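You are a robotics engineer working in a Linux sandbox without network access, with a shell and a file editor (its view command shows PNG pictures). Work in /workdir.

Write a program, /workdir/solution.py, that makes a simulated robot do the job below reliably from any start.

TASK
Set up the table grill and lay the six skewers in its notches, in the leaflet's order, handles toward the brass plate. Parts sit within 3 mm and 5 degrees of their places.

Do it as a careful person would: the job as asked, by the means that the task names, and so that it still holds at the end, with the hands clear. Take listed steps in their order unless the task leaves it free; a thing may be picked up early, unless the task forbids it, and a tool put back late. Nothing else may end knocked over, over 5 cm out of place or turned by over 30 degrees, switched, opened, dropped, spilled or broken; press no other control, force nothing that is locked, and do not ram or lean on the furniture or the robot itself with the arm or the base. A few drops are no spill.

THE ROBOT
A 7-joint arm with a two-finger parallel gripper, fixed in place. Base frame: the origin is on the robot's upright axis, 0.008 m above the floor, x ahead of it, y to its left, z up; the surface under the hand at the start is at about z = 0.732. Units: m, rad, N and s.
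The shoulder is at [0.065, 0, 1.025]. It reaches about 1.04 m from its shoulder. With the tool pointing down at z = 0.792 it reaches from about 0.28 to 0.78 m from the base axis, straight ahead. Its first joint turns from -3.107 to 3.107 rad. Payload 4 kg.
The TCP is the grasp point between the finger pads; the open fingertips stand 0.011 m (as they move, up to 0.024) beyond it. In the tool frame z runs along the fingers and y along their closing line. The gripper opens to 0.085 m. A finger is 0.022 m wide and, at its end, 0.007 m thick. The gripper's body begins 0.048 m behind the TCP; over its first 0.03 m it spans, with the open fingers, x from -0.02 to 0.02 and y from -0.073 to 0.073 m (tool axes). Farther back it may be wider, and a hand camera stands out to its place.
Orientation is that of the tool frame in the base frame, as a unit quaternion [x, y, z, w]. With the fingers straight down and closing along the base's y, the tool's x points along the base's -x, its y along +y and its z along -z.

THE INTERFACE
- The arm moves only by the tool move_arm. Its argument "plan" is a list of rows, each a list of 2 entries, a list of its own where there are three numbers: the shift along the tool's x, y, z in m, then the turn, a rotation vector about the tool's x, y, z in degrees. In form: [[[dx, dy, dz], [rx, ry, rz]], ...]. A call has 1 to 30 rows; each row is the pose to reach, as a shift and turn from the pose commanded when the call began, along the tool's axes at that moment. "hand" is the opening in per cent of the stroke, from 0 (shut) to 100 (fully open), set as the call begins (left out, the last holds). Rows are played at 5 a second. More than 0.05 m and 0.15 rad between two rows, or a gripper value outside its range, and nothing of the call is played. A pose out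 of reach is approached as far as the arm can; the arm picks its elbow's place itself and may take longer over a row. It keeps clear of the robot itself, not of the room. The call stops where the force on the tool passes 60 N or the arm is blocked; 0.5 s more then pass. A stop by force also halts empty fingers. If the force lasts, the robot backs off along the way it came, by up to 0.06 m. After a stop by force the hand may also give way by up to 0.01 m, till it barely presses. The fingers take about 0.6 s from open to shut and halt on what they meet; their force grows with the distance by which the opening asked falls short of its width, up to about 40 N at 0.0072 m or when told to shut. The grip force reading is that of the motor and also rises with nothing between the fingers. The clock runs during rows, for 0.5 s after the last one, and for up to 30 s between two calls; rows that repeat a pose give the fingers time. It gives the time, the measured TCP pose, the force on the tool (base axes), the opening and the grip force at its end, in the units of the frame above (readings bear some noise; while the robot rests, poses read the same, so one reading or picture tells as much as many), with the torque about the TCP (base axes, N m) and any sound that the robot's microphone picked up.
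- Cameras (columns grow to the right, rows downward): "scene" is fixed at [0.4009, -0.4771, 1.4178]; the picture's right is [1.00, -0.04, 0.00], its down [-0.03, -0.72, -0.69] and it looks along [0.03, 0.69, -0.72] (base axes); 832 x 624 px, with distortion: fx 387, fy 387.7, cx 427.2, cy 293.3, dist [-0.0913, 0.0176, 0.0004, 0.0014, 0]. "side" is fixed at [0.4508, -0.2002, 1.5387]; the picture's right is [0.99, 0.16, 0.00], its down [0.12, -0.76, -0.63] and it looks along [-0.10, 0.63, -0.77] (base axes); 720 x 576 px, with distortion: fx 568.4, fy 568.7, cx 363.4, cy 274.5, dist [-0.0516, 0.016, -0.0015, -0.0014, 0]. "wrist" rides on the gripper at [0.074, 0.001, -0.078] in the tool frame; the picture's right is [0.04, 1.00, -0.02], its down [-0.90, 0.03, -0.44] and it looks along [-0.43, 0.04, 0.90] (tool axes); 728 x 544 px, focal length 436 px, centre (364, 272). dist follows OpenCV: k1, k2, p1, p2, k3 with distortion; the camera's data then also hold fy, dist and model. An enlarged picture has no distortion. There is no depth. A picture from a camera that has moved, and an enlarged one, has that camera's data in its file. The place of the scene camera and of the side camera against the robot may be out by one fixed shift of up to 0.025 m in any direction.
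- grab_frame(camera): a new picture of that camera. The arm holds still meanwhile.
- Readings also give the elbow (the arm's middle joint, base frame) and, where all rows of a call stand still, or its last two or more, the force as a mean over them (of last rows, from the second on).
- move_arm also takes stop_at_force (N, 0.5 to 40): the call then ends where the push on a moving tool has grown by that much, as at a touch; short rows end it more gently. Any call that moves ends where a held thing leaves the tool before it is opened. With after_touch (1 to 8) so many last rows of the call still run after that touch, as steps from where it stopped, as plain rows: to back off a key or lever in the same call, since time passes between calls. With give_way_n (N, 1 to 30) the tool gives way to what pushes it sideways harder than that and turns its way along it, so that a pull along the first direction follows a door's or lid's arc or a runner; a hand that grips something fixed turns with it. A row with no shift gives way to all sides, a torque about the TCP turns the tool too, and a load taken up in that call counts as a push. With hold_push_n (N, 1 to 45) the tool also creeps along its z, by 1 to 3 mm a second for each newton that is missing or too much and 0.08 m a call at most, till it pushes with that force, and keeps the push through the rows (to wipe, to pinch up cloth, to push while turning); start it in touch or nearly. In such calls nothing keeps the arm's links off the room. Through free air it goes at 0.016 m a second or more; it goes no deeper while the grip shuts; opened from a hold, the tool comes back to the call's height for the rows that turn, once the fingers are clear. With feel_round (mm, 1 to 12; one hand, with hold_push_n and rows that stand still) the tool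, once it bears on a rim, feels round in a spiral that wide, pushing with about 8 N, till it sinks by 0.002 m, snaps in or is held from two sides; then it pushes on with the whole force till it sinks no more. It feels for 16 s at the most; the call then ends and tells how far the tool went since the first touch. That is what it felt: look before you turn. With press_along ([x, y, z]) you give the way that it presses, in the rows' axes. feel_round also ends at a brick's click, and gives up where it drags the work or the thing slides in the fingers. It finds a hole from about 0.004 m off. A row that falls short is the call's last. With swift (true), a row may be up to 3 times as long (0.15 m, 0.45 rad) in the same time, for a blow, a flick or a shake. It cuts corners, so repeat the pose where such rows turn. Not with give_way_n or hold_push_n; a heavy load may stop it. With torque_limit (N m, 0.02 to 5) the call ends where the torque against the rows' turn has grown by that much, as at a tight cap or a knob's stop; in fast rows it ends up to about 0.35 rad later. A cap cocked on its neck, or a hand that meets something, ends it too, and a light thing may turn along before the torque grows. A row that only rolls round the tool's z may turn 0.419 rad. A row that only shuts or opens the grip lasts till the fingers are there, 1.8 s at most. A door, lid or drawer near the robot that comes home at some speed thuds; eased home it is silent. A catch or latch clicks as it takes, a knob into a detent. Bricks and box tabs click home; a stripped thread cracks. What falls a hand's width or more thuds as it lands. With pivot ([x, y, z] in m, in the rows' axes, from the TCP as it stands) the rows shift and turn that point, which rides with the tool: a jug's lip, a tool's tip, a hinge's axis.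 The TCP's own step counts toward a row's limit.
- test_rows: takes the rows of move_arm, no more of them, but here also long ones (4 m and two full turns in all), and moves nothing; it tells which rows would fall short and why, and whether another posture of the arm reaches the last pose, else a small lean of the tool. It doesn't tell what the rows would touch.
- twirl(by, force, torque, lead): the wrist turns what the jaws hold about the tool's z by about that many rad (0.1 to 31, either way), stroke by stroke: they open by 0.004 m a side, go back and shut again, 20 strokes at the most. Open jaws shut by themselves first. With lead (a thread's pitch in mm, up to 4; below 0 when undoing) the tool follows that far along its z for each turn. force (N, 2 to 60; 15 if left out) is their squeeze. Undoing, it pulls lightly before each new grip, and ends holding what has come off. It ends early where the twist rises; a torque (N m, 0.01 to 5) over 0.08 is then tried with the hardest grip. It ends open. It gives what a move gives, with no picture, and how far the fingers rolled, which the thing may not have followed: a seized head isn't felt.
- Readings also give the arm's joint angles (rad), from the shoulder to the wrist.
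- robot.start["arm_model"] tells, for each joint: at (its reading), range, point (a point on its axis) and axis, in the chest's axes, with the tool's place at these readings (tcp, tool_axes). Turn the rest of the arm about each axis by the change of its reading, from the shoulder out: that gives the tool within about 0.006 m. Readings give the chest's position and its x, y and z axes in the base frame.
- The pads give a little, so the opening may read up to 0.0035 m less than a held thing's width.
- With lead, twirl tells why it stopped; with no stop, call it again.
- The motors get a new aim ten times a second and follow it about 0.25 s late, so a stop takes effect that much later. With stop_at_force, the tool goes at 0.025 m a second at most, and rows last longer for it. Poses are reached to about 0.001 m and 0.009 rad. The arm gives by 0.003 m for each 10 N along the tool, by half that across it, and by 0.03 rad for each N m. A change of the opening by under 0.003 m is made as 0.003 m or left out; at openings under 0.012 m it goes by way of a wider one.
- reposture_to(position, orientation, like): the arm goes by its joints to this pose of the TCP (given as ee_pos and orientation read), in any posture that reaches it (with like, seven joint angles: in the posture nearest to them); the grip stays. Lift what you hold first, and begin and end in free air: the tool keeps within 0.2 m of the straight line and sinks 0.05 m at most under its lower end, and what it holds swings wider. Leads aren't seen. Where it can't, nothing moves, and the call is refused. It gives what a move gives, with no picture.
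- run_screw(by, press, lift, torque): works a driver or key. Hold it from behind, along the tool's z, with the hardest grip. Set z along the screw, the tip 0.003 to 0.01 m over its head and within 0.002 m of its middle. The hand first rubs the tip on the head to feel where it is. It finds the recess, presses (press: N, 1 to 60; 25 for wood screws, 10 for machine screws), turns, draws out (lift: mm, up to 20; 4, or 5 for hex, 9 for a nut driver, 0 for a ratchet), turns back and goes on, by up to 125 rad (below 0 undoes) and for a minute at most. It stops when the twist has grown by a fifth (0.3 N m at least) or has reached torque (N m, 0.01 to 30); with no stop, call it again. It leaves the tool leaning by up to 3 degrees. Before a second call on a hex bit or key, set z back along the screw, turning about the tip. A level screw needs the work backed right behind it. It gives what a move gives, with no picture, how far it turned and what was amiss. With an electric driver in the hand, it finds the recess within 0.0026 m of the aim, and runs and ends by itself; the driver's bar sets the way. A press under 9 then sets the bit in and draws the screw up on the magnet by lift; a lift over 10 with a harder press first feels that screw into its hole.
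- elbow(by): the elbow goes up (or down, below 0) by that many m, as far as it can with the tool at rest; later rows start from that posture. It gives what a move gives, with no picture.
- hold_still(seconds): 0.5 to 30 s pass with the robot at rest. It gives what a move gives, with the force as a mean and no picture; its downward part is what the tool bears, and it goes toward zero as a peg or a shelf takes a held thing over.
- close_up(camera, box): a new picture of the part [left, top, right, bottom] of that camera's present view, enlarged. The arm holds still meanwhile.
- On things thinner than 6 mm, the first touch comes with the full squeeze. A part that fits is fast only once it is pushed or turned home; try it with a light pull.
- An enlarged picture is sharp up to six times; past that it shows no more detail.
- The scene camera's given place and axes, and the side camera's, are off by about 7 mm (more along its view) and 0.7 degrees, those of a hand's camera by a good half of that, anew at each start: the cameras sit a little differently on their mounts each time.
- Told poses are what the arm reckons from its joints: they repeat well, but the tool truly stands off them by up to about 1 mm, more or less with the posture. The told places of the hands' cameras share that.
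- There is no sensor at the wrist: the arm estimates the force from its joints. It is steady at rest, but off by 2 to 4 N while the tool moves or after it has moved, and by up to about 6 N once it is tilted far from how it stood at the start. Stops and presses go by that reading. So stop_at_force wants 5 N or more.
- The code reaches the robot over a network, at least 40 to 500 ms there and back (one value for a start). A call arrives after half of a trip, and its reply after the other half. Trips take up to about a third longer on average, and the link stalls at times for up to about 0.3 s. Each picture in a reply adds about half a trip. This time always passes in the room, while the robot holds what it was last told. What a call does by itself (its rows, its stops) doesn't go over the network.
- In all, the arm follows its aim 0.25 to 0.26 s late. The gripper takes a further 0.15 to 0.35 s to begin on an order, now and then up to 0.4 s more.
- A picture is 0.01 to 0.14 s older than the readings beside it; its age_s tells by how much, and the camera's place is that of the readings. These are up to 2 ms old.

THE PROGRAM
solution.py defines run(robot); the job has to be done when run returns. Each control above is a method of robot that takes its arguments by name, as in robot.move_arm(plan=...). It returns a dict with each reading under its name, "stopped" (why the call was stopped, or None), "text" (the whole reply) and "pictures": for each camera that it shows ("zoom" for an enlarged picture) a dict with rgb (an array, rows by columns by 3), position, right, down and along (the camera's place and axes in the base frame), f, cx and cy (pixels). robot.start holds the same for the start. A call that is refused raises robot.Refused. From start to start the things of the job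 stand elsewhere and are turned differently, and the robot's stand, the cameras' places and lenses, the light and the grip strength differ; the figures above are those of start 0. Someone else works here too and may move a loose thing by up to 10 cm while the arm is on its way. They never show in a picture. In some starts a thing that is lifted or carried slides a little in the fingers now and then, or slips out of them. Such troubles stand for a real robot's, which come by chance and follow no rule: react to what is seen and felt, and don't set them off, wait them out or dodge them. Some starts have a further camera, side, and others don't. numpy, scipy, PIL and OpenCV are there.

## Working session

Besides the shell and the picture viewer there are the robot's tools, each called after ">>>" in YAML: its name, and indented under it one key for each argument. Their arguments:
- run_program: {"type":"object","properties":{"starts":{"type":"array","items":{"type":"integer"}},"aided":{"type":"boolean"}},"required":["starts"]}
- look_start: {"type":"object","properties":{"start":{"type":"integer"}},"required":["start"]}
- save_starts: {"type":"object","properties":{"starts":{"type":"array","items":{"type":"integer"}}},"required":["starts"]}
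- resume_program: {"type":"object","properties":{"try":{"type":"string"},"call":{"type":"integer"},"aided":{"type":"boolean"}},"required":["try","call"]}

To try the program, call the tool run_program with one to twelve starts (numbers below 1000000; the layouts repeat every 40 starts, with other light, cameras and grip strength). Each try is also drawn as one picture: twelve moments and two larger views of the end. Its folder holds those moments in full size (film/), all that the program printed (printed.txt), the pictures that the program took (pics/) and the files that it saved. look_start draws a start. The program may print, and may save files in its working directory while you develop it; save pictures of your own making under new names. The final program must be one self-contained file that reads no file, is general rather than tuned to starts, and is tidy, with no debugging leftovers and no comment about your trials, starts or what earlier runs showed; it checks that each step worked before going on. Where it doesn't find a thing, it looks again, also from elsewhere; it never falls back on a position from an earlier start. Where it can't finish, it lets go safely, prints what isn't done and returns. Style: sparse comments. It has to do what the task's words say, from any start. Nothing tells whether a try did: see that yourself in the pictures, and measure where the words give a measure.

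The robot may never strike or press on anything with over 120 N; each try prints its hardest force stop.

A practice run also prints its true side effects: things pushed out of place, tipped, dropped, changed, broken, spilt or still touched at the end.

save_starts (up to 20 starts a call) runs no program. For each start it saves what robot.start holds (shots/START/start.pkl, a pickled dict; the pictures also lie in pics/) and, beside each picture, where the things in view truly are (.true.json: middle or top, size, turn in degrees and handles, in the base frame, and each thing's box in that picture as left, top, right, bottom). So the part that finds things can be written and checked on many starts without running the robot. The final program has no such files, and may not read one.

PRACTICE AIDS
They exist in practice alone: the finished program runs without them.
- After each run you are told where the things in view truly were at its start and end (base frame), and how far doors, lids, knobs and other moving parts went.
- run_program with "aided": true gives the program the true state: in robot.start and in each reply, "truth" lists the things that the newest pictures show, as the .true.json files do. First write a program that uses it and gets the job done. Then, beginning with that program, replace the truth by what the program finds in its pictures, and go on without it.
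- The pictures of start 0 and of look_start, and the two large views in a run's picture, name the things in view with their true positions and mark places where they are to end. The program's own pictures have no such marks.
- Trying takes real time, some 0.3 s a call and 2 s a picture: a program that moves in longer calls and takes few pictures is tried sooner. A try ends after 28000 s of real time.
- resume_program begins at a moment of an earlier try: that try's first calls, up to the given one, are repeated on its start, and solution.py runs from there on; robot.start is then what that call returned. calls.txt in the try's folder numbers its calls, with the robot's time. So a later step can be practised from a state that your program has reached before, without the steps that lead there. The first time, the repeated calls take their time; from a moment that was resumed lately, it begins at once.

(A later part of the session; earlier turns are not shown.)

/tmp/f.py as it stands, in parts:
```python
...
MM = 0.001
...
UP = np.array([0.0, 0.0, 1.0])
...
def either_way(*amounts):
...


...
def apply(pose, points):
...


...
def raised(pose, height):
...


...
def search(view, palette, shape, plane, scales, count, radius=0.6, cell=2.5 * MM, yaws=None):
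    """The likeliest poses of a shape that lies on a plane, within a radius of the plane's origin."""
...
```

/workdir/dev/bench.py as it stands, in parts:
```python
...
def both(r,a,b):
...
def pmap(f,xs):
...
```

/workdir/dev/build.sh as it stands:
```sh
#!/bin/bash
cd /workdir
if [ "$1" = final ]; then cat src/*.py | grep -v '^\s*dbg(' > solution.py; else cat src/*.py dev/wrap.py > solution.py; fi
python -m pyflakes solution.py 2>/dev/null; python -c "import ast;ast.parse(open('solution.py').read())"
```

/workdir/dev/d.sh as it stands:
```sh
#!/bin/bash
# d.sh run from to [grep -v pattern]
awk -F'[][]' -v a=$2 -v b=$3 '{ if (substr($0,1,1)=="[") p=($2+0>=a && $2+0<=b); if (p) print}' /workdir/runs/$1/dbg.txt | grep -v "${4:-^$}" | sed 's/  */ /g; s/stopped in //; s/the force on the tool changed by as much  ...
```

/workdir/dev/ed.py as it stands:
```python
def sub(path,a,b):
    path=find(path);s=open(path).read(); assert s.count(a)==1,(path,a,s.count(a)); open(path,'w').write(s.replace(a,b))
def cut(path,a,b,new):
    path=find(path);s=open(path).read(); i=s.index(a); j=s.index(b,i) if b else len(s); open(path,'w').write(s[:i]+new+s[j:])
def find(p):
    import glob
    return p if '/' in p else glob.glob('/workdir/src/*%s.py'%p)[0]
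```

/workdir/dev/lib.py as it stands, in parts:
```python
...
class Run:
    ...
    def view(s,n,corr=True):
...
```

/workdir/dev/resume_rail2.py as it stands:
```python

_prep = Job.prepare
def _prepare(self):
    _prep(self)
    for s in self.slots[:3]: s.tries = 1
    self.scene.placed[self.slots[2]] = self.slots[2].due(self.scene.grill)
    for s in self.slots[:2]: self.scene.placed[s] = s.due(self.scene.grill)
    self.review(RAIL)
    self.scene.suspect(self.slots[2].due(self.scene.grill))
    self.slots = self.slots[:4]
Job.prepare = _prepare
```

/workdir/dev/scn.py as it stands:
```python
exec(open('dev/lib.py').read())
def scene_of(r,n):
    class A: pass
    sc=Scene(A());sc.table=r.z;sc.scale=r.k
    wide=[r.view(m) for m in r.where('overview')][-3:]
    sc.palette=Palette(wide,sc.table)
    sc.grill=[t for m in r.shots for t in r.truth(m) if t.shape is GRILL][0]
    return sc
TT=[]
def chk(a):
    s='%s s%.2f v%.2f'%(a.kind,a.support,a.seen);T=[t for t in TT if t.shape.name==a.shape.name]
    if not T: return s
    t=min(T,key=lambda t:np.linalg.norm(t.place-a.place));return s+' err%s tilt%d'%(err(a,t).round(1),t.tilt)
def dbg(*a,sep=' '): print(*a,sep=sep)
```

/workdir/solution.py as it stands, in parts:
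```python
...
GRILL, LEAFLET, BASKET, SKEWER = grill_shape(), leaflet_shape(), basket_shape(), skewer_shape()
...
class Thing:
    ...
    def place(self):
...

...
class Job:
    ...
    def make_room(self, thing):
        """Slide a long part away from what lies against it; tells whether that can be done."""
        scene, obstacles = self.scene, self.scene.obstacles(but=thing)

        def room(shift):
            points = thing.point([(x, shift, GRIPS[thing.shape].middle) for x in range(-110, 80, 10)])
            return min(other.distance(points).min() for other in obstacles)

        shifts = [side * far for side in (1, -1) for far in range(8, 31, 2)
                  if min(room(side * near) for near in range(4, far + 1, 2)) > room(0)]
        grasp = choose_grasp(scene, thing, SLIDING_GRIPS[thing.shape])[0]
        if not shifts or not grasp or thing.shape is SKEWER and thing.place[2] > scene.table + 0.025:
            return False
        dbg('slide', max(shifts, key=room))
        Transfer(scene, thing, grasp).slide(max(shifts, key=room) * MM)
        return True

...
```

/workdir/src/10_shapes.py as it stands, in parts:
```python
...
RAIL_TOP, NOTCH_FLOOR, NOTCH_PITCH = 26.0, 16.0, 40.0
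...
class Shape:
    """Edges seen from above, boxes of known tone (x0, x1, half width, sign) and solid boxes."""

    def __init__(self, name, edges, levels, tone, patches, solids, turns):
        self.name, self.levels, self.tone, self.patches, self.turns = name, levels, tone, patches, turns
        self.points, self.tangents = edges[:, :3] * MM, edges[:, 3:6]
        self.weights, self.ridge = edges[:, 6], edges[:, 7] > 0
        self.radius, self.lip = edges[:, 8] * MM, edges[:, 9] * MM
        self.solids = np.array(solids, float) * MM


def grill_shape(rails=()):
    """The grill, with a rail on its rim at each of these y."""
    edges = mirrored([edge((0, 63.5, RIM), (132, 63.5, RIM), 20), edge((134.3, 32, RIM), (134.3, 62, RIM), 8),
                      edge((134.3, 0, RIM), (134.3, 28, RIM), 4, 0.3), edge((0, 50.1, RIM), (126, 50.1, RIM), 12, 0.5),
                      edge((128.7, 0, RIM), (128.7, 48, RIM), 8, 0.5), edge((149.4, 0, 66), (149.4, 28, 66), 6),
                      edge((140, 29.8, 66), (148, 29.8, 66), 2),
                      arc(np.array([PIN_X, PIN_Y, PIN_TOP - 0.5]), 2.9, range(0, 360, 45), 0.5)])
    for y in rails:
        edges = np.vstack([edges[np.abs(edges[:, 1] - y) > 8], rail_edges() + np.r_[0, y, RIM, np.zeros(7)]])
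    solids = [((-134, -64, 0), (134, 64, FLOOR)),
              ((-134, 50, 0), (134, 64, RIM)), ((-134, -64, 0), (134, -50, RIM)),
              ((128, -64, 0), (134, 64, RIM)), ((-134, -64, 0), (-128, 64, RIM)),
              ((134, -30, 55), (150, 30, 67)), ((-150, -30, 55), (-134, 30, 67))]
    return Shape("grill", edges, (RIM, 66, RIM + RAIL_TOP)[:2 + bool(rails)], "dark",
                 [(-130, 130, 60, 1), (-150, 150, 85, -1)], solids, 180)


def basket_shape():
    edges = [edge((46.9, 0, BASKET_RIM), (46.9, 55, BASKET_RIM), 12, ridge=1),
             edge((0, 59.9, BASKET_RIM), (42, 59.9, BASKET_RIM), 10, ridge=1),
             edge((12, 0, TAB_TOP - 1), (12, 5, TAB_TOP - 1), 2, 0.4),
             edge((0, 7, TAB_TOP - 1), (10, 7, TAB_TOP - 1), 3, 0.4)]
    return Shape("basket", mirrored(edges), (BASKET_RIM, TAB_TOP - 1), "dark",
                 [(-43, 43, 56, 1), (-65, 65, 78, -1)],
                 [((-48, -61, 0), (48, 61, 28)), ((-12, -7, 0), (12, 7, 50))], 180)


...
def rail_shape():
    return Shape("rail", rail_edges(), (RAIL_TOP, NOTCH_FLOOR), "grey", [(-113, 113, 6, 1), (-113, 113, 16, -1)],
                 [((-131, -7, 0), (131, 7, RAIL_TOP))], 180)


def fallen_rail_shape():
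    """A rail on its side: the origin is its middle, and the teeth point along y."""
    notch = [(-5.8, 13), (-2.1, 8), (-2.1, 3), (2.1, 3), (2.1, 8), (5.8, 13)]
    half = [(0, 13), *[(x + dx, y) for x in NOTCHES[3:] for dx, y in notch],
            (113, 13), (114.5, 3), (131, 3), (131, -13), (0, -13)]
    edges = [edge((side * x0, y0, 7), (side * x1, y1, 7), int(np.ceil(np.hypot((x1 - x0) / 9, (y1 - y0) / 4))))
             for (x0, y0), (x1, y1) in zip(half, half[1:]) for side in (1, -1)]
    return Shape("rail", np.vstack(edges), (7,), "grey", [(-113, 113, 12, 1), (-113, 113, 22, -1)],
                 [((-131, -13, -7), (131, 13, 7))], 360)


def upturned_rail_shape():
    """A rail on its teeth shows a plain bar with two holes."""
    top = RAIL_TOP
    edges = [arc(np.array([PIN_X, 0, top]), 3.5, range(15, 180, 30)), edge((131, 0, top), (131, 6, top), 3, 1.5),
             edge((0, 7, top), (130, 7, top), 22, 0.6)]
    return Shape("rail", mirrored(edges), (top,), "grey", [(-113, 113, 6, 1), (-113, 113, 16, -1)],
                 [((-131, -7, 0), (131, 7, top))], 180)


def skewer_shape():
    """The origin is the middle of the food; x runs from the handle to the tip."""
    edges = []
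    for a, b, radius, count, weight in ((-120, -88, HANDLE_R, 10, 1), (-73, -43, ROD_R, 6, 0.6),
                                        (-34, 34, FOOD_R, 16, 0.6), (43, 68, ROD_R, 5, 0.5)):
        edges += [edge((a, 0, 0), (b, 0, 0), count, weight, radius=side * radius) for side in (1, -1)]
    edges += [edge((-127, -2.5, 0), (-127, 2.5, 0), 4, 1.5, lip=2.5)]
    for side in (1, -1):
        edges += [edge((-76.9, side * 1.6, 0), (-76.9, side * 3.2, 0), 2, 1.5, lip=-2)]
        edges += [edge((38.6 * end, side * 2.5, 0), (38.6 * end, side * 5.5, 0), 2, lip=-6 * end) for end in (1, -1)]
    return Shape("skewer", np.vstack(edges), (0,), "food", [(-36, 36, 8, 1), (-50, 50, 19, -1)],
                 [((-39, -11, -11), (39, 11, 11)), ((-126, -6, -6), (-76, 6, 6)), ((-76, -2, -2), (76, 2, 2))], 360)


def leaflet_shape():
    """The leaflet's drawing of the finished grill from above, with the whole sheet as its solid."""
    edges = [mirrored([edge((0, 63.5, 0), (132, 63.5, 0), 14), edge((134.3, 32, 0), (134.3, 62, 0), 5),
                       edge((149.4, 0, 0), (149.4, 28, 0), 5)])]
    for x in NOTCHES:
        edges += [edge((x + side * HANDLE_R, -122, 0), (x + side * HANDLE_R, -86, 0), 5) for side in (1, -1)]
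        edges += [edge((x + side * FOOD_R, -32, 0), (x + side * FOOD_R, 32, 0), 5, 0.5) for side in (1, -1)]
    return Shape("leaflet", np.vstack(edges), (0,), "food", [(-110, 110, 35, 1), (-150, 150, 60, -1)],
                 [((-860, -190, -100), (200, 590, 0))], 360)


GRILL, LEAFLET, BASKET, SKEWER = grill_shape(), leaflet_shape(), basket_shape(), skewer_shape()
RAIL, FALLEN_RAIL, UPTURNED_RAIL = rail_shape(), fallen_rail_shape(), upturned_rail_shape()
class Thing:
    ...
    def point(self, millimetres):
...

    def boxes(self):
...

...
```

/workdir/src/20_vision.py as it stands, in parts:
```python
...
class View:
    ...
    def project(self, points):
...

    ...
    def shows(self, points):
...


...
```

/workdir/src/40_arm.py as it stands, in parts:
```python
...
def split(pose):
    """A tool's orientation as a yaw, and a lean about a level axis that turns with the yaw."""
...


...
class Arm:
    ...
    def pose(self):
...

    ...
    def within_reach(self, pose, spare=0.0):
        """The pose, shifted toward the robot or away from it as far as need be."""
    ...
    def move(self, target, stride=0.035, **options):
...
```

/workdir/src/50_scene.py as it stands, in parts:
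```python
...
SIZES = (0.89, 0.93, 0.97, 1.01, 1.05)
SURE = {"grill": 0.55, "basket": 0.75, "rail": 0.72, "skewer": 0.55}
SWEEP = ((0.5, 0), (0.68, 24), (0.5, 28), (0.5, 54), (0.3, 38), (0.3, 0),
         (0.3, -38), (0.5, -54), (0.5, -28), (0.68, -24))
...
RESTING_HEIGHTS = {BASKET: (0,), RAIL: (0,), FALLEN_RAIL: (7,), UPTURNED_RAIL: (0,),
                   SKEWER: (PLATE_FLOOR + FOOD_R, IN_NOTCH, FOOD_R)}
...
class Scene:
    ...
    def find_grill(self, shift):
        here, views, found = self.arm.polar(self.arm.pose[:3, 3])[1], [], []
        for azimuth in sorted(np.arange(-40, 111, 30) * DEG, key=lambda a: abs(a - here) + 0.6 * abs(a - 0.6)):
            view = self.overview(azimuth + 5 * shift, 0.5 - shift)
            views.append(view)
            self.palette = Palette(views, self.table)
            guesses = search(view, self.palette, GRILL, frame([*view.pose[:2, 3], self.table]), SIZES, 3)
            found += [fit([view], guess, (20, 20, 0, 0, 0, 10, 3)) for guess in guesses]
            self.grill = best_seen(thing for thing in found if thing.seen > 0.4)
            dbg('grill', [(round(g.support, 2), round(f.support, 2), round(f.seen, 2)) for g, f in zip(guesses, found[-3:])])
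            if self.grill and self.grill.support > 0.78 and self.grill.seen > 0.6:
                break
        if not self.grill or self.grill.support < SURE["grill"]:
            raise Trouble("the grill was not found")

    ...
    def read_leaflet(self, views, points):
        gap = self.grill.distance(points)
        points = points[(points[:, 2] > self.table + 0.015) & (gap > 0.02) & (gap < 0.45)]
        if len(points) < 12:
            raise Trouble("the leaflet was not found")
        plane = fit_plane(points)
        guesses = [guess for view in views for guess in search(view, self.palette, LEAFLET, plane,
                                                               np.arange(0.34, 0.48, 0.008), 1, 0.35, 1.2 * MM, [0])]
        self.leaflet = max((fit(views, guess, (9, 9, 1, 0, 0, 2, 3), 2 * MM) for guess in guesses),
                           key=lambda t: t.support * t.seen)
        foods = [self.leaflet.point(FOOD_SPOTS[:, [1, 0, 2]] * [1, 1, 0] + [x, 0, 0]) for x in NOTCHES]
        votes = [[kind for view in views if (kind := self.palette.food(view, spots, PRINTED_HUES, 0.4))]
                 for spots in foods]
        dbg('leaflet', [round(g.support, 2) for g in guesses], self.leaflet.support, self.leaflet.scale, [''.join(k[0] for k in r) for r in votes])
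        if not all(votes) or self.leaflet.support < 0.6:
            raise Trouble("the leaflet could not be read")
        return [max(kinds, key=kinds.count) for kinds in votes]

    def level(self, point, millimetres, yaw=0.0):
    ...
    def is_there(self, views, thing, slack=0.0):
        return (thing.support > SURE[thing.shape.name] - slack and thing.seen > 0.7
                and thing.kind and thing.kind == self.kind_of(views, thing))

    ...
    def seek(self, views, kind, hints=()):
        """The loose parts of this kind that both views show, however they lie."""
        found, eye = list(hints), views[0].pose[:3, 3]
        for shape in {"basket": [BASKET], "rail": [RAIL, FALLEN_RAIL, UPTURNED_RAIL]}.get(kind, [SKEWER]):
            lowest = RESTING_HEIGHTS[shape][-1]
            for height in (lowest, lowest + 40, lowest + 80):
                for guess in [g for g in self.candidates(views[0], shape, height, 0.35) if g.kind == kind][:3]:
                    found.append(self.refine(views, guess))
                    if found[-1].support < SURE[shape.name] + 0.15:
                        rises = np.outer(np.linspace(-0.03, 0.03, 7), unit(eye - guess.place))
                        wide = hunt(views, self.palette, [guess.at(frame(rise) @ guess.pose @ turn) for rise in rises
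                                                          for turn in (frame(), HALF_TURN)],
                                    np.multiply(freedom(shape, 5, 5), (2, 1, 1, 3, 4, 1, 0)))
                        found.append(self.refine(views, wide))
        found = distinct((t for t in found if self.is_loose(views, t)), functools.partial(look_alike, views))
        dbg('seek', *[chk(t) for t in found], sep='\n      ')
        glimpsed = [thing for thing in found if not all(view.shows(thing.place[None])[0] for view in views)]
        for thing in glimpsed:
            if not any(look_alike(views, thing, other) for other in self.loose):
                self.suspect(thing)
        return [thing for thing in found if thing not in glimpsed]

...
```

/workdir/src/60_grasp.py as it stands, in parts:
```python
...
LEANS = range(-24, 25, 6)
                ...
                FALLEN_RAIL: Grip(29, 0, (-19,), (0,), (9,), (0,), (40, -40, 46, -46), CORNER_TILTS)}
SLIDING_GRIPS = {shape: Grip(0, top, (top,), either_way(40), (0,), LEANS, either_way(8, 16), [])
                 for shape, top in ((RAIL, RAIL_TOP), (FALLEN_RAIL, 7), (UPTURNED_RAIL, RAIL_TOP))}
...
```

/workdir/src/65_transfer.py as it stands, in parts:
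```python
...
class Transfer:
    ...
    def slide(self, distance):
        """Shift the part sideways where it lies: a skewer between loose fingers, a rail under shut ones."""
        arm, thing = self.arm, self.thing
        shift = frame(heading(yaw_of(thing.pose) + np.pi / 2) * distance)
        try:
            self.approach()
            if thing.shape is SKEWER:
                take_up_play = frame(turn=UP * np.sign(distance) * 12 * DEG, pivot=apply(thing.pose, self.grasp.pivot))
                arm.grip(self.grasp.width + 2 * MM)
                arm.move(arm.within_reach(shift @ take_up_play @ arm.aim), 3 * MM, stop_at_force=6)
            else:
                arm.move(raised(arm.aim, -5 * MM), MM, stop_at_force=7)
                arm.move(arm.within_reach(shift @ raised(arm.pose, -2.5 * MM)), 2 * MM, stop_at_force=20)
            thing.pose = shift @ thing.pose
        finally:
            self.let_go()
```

```bash
cd /workdir && export OMP_NUM_THREADS=1 OPENBLAS_NUM_THREADS=1; cat > /tmp/t.py <<'E'
exec(open('dev/t_seek.py').read().split('def one')[0])
def one(job):
    d,a,b=job;r=Run('runs/'+d);sc=scene_of(r,b);T=both(r,a,b);t=[t for t in T if t.kind=='rail' and t.tilt>100][0];top=t.place+UP*0.033
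    v=r.view(a);out='%s %d vis %.2f '%(d,b,v.shows(apply(raised(t.pose,0.008),UPTURNED_RAIL.points*r.k)).mean())
    for h in (0,40,80):
        G=search(v,sc.palette,UPTURNED_RAIL,sc.level(v.pose[:3,3],h),[r.k],10,0.35)
        d=[np.linalg.norm(v.project(g.point((0,0,26)))-v.project(top)) for g in G]
        i=int(np.argmin(d));out+='| h%d rank %d px %.0f s %.2f/%.2f '%(h,i,d[i],G[i].support,G[0].support)
    return out
print('\n'.join(pmap(one,[('037_start162',b-3,b) for b in (59,65,71,89,95,113,119,143)]+[('036_start162',b-3,b) for b in (265,271,277)])))
E
python /tmp/t.py
```

```text
037_start162 59 vis 1.00 | h0 rank 4 px 26 s 0.35/0.42 | h40 rank 0 px 6 s 0.47/0.47 | h80 rank 0 px 12 s 0.44/0.44 
037_start162 65 vis 1.00 | h0 rank 5 px 26 s 0.38/0.50 | h40 rank 2 px 8 s 0.44/0.53 | h80 rank 2 px 10 s 0.40/0.44 
037_start162 71 vis 0.83 | h0 rank 3 px 39 s 0.31/0.38 | h40 rank 4 px 13 s 0.30/0.43 | h80 rank 0 px 35 s 0.49/0.49 
037_start162 89 vis 1.00 | h0 rank 4 px 26 s 0.35/0.42 | h40 rank 1 px 6 s 0.45/0.45 | h80 rank 0 px 12 s 0.43/0.43 
037_start162 95 vis 1.00 | h0 rank 2 px 35 s 0.36/0.39 | h40 rank 1 px 13 s 0.43/0.49 | h80 rank 3 px 15 s 0.37/0.44 
037_start162 113 vis 1.00 | h0 rank 7 px 32 s 0.29/0.44 | h40 rank 8 px 12 s 0.33/0.50 | h80 rank 9 px 8 s 0.30/0.42 
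037_start162 119 vis 1.00 | h0 rank 6 px 24 s 0.32/0.42 | h40 rank 3 px 33 s 0.42/0.48 | h80 rank 8 px 6 s 0.34/0.54 
037_start162 143 vis 1.00 | h0 rank 5 px 37 s 0.31/0.40 | h40 rank 4 px 11 s 0.34/0.49 | h80 rank 5 px 7 s 0.33/0.44 
036_start162 265 vis 1.00 | h0 rank 9 px 19 s 0.32/0.39 | h40 rank 2 px 11 s 0.45/0.47 | h80 rank 5 px 9 s 0.41/0.51 
036_start162 271 vis 0.77 | h0 rank 4 px 27 s 0.33/0.39 | h40 rank 5 px 12 s 0.35/0.46 | h80 rank 5 px 13 s 0.34/0.44 
036_start162 277 vis 0.65 | h0 rank 0 px 24 s 0.33/0.33 | h40 rank 0 px 7 s 0.37/0.37 | h80 rank 0 px 15 s 0.33/0.33 
```

```bash
cd /workdir && export OMP_NUM_THREADS=1 OPENBLAS_NUM_THREADS=1; sed -i 's/for h in (0,40,80)/for h in (54,60)/' /tmp/t.py; python /tmp/t.py
```

```text
037_start162 59 vis 1.00 | h54 rank 0 px 3 s 0.50/0.50 | h60 rank 0 px 2 s 0.56/0.56 
037_start162 65 vis 1.00 | h54 rank 1 px 2 s 0.42/0.49 | h60 rank 1 px 4 s 0.50/0.54 
037_start162 71 vis 0.83 | h54 rank 1 px 32 s 0.47/0.47 | h60 rank 7 px 3 s 0.29/0.46 
037_start162 89 vis 1.00 | h54 rank 0 px 3 s 0.48/0.48 | h60 rank 0 px 2 s 0.56/0.56 
037_start162 95 vis 1.00 | h54 rank 1 px 11 s 0.43/0.46 | h60 rank 0 px 2 s 0.50/0.50 
037_start162 113 vis 1.00 | h54 rank 8 px 11 s 0.32/0.49 | h60 rank 7 px 1 s 0.32/0.46 
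037_start162 119 vis 1.00 | h54 rank 4 px 4 s 0.35/0.46 | h60 rank 3 px 3 s 0.39/0.48 
037_start162 143 vis 1.00 | h54 rank 2 px 1 s 0.36/0.47 | h60 rank 1 px 5 s 0.43/0.49 
036_start162 265 vis 1.00 | h54 rank 2 px 2 s 0.46/0.52 | h60 rank 1 px 2 s 0.52/0.52 
036_start162 271 vis 0.77 | h54 rank 4 px 1 s 0.35/0.49 | h60 rank 6 px 0 s 0.35/0.49 
036_start162 277 vis 0.65 | h54 rank 0 px 3 s 0.34/0.34 | h60 rank 0 px 6 s 0.35/0.35 
```

```bash
cd /workdir && export OMP_NUM_THREADS=1 OPENBLAS_NUM_THREADS=1; cat > /tmp/e.py <<'E'
exec(open('dev/ed.py').read())
sub('shapes','''    """Edges seen from above, boxes of known tone (x0, x1, half width, sign) and solid boxes."""

    def __init__(self, name, edges, levels, tone, patches, solids, turns):
''','''    """Edges seen from above, boxes of known tone (x0, x1, half width, sign), solid boxes, and the least support."""

    def __init__(self, name, edges, levels, tone, patches, solids, turns, sure):
''')
sub('shapes','self.solids = np.array(solids, float) * MM','self.solids, self.sure = np.array(solids, float) * MM, sure')
sub('shapes','solids, 180)','solids, 180, 0.55)')
sub('shapes','(12, 7, 50))], 180)','(12, 7, 50))], 180, 0.75)')
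sub('shapes','(131, 7, RAIL_TOP))], 180)','(131, 7, RAIL_TOP))], 180, 0.72)')
sub('shapes','(131, 13, 7))], 360)','(131, 13, 7))], 360, 0.72)')
sub('shapes','(131, 7, top))], 180)','(131, 7, top))], 180, 0.84)')
sub('shapes','''[((-39, -11, -11), (39, 11, 11)), ((-126, -6, -6), (-76, 6, 6)), ((-76, -2, -2), (76, 2, 2))], 360)''','''solids, 360, 0.55)''')
sub('shapes','''    return Shape("skewer", np.vstack(edges), (0,), "food", [(-36, 36, 8, 1), (-50, 50, 19, -1)],
                 solids''','''    solids = [((-39, -11, -11), (39, 11, 11)), ((-126, -6, -6), (-76, 6, 6)), ((-76, -2, -2), (76, 2, 2))]
    return Shape("skewer", np.vstack(edges), (0,), "food", [(-36, 36, 8, 1), (-50, 50, 19, -1)], solids''')
sub('shapes','(200, 590, 0))], 360)','(200, 590, 0))], 360, 0.6)')
s=open('src/50_scene.py').read()
s=s.replace('SURE = {"grill": 0.55, "basket": 0.75, "rail": 0.72, "skewer": 0.55}\n','').replace('SURE["grill"]','GRILL.sure').replace('SURE[thing.shape.name]','thing.shape.sure').replace('SURE[shape.name]','shape.sure').replace('self.leaflet.support < 0.6','self.leaflet.support < LEAFLET.sure')
open('src/50_scene.py','w').write(s)
sub('scene','''            lowest = RESTING_HEIGHTS[shape][-1]
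            for height in (lowest, lowest + 40, lowest + 80):
''','''            for height in RESTING_HEIGHTS[shape][-1] + np.array([0, 30, 59, 80]):
''')
sub('transfer','''                arm.move(raised(arm.aim, -5 * MM), MM, stop_at_force=7)
                arm.move(arm.within_reach(shift @ raised(arm.pose, -2.5 * MM)), 2 * MM, stop_at_force=20)
''','''                arm.move(raised(arm.aim, -5 * MM), MM, stop_at_force=15)
                arm.move(arm.within_reach(shift @ arm.aim), 2 * MM, stop_at_force=15)
''')
sub('grasp','(0,), LEANS, either_way(8, 16), [])','(0,), LEANS, (0,), [])')
E
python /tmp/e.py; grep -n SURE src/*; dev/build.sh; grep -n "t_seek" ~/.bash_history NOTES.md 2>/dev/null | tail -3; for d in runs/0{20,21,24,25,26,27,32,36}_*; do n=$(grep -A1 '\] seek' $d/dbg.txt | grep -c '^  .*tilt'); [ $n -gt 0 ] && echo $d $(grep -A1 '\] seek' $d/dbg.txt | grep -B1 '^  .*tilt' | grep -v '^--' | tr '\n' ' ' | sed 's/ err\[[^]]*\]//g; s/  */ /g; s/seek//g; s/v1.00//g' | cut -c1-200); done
```

```text
runs/020_start61 [246] mince s0.61 tilt88 [260] mince s0.76 tilt88
runs/021_start65 [521] mince s0.58 tilt8
runs/024_start48 [317] pepper s0.73 tilt93
runs/024_start65 [174] rail s0.94 tilt90
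runs/024_start77 [377] mince s0.64 tilt9 [396] mince s0.66 tilt9 [422] mince s0.69 tilt9 [459] mince s0.72 tilt9 [529] mince s0.88 tilt90
runs/025_start117 [350] mince s0.60 tilt9 [362] mince s0.59 tilt9 [368] mince s0.64 tilt9 [374] mince s0.61 tilt9 [386] mince s0.60 tilt9 [392] mince s0.58 tilt9 [404] mince s0.59 tilt9 [410] mince s0.59
runs/025_start82 [142] rail s0.97 tilt90
runs/026_start106 [169] rail s0.98 tilt90
runs/027_start54 [353] pepper s0.74 tilt45
runs/027_start57 [314] chicken s0.72 tilt29
runs/027_start72 [537] mince s0.73 tilt90
runs/027_start77 [286] mince s0.82 tilt90 [419] pepper s0.77 tilt90
runs/032_start120 [303] chicken s0.66 tilt4 [349] pepper s0.67 tilt8 [546] pepper s0.70 tilt8
runs/036_start162 [186] rail s0.98 tilt90
```

```bash
cd /workdir && export OMP_NUM_THREADS=1 OPENBLAS_NUM_THREADS=1; A="020_start61:240:262:mince:1 021_start65:515:525:mince:1 024_start48:310:320:pepper:1 024_start65:170:176:rail:1 024_start77:370:530:mince:2 025_start117:345:412:mince:2 025_start82:140:143:rail:1 026_start106:165:170:rail:1 032_start120:300:305:chicken:1 032_start120:345:350:pepper:1 025_start91:30:120:basket:2"; time python dev/t_seek.py $A; sed -i 's/np.array(\[0, 30, 59, 80\])/np.array([0, 40, 80])/' src/50_scene.py; python dev/t_seek.py $A; sed -i 's/np.array(\[0, 40, 80\])/np.array([0, 30, 59, 80])/' src/50_scene.py; grep -n "30, 59" src/50_scene.py
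```

```text
020_start61 256 mince FALSE [] MISS [(np.float64(0.76), 88)]
024_start48 317 pepper FALSE [] MISS [(np.float64(1.0), 0)]
024_start77 371 mince FALSE [] MISS [(np.float64(0.82), 90)]
024_start77 410 mince FALSE ['mince s0.57 v0.98 err[-61.2  81.3 -38.1  99.3] tilt9'] MISS []
024_start77 499 mince FALSE [] MISS [(np.float64(0.82), 90)]
32 true/false/miss/time [ 11.           1.           4.         367.77653098]
020_start61 256 mince FALSE [] MISS [(np.float64(0.76), 88)]
024_start48 317 pepper FALSE [] MISS [(np.float64(1.0), 0)]
024_start77 371 mince FALSE [] MISS [(np.float64(0.82), 90)]
024_start77 499 mince FALSE [] MISS [(np.float64(0.82), 90)]
32 true/false/miss/time [ 11.           0.           4.         298.50072575]
236:            for height in RESTING_HEIGHTS[shape][-1] + np.array([0, 30, 59, 80]):
real	3m11.793s
user	5m56.665s
sys	0m13.136s
```

```bash
cd /workdir && cat > /tmp/e.py <<'E'
exec(open('dev/ed.py').read())
sub('scene','for height in RESTING_HEIGHTS[shape][-1] + np.array([0, 30, 59, 80]):','for height in np.add(RESTING_HEIGHTS[shape][-1], (0, 30, 59, 80) if kind == "rail" else (0, 40, 80)):')
E
python /tmp/e.py; dev/build.sh && cat dev/resume_rail2.py >> solution.py; rm -rf old/src_038; cp -r src old/src_038
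```

```text
(no output)
```

>>> resume_program:
  try: "036_start162"
  call: 258
  aided: true

```text
start 162: the program ran to its end; ended at 966 s after 271 calls; force stops 0; side effects: none; picture: runs/038_start162/film.png
truly, at the start (base frame, m): table grill middle [0.494, 0.422, 0.788], turned -72.0 degrees; charcoal basket middle [0.159, 0.517, 0.77], turned -40.0 degrees; charcoal basket middle [0.49, 0.037, 0.77], turned 22.0 degrees; notched rail middle [0.317, 0.216, 0.758], turned -59.0 degrees; notched rail middle [0.345, 0.295, 0.758], turned -67.0 degrees; mince skewer middle [0.651, 0.196, 0.76], turned -76.0 degrees; chicken skewer middle [0.286, 0.697, 0.76], turned 132.0 degrees; pepper skewer middle [0.336, 0.6, 0.76], turned 115.0 degrees; mince skewer middle [0.646, 0.142, 0.76], turned 115.0 degrees; chicken skewer middle [0.628, 0.236, 0.76], turned -68.0 degrees; pepper skewer middle [0.308, 0.646, 0.76], turned -52.0 degrees; oblong plate middle [0.636, 0.198, 0.748], turned -71.0 degrees; oblong plate middle [0.326, 0.647, 0.748], turned -58.0 degrees
truly, at the end (base frame, m): table grill middle [0.494, 0.422, 0.788], turned -72.0 degrees; charcoal basket middle [0.475, 0.482, 0.795], turned -72.0 degrees; charcoal basket middle [0.515, 0.361, 0.795], turned 108.0 degrees; notched rail middle [0.442, 0.405, 0.831], turned -72.0 degrees; notched rail middle [0.547, 0.439, 0.831], turned -72.0 degrees; mince skewer middle [0.651, 0.196, 0.76], turned -76.0 degrees; chicken skewer middle [0.286, 0.697, 0.76], turned 132.0 degrees; pepper skewer middle [0.336, 0.6, 0.76], turned 115.0 degrees; mince skewer middle [0.646, 0.142, 0.76], turned 115.0 degrees; chicken skewer middle [0.628, 0.236, 0.76], turned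 -68.0 degrees; pepper skewer middle [0.308, 0.646, 0.76], turned -52.0 degrees; grill leaflet middle [0.636, 0.599, 0.878], turned -58.0 degrees; oblong plate middle [0.326, 0.647, 0.748], turned -58.0 degrees
The grill is set up and the six skewers lie in its notches.
real 485 s, cpu 202 s, 271 calls
```

```bash
cd /workdir && dev/d.sh 038_start162 55 330 'grill grill\|review rail\|still there\|gap\|in hand\|width' | cut -c1-90; python - <<'E'
import pickle
for e in pickle.load(open('runs/038_start162/log.pkl','rb')):
    if 'slide' in e['stack'] and e['name']=='move_arm': print(e['n'],e['reply']['force'],e['reply']['stopped'])
E
```

```text
[65] examine rail s0.32 v1.00 err[ -0.8 -21. -50.3 -1. ] tilt177
[65] seek
 rail s0.96 v1.00 err[ 1.5 -0.8 6.8 -0.4] tilt177
[71] examine rail s0.91 v1.00 err[ 1.2 -0.8 6.8 -0.3] tilt177
[71] seek
 rail s0.91 v1.00 err[ 1.2 -0.8 6.8 -0.3] tilt177
[71] == rail 2 rail s0.91 v1.00 err[ 1.2 -0.8 6.8 -0.3] tilt177
[71] grasp cost 65.9 yaw -1 [ -6. -16.] [ 3. 9. 46.] 18
[71] grasp cost 6.5 yaw 0 [0. 0.] [ 0. 0. 50.] 0
[71] slide 8
[95] examine rail s0.94 v1.00 err[1.3 0.1 6.8 0.4] tilt177
[95] seek
 rail s0.94 v1.00 err[1.3 0.1 6.8 0.4] tilt177
[95] == rail 2 rail s0.94 v1.00 err[1.3 0.1 6.8 0.4] tilt177
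[95] grasp cost 12.5 yaw 0 [ 0. -16.] [ 0. 9. 45.] 18
[113] down [[0.4, -0.5, -0.3], [0.4, -0.3, -0.8]] slant 1
[128] examine rail s0.92 v1.00 err[1. 0. 0.6 0.4] tilt180
[128] seek
 rail s0.92 v1.00 err[1. 0. 0.6 0.4] tilt180
[128] == rail 2 rail s0.92 v1.00 err[1. 0. 0.6 0.4] tilt180
[128] grasp cost 12.6 yaw 0 [ 0. 46.] [ 0. -10. 10.] 37
[150] down [[-0.2, -0.2, 1.0], [-0.2, 0.9, 1.7]] slant 38
[165] examine rail s0.98 v1.00 err[-0.5 0.6 6.9 -0.3] tilt90
[165] == rail 2 FALLEN rail s0.98 v1.00 err[-0.5 0.6 6.9 -0.3] tilt90
[165] grasp cost 0.3 yaw 0 [0. 0.] [ 0. 0. 21.] 45
[186] down [[0.6, 0.2, 0.5], [0.6, 0.3, 0.8]] slant 0
[201] examine rail s0.96 v1.00 err[ 0.8 -0.3 7.5 -0.5] tilt90
[201] == rail 2 FALLEN rail s0.96 v1.00 err[ 0.8 -0.3 7.5 -0.5] tilt90
[201] grasp cost 11.1 yaw 180 [ 0. 50.] [ 0. -10. 21.] 37
[223] down [[-0.4, 1.4, 1.1], [-0.4, 0.2, 0.4]] slant 42
[238] examine rail s0.88 v1.00 err[-1.2 0.5 0.6 0. ]
[238] == rail 2 rail s0.88 v1.00 err[-1.2 0.5 0.6 0. ]
[238] grasp cost 0.2 yaw 180 [0. 0.] [ 0. 0. 28.] 34
[259] down [[-0.3, 0.0, 0.7], [-0.3, 0.3, 0.5]] slant 0
72 [0.8, -0.7, -0.3] None
73 [0.7, -0.6, 1.1] None
76 [-0.6, -0.2, 2.3] None
79 [-2.2, -1.5, 9.0] None
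80 [2.4, 0.8, 7.7] None
81 [2.5, 1.0, 7.4] None
82 [0.2, -1.3, 0.7] None
```

```bash
cd /workdir && cat > /tmp/e.py <<'E'
exec(open('dev/ed.py').read())
sub('job','''        if not shifts or not grasp or thing.shape is SKEWER and thing.place[2] > scene.table + 0.025:
''','''        perched = thing.shape is SKEWER and thing.place[2] > scene.table + 0.025
        if perched or room(0) > 0.035 or not shifts or not grasp:
''')
E
python /tmp/e.py; dev/build.sh final; cp solution.py old/final_039.py; rm -rf old/src_039; cp -r src old/src_039; awk 'length>120' solution.py; grep -n "dbg\|chk(" solution.py; python -m pycodestyle --max-line-length=120 solution.py 2>&1 | head; diff old/final_028.py solution.py | grep -c '^>' ; python -c "import solution"
```

```text
python3.13: No module named pycodestyle
84
```

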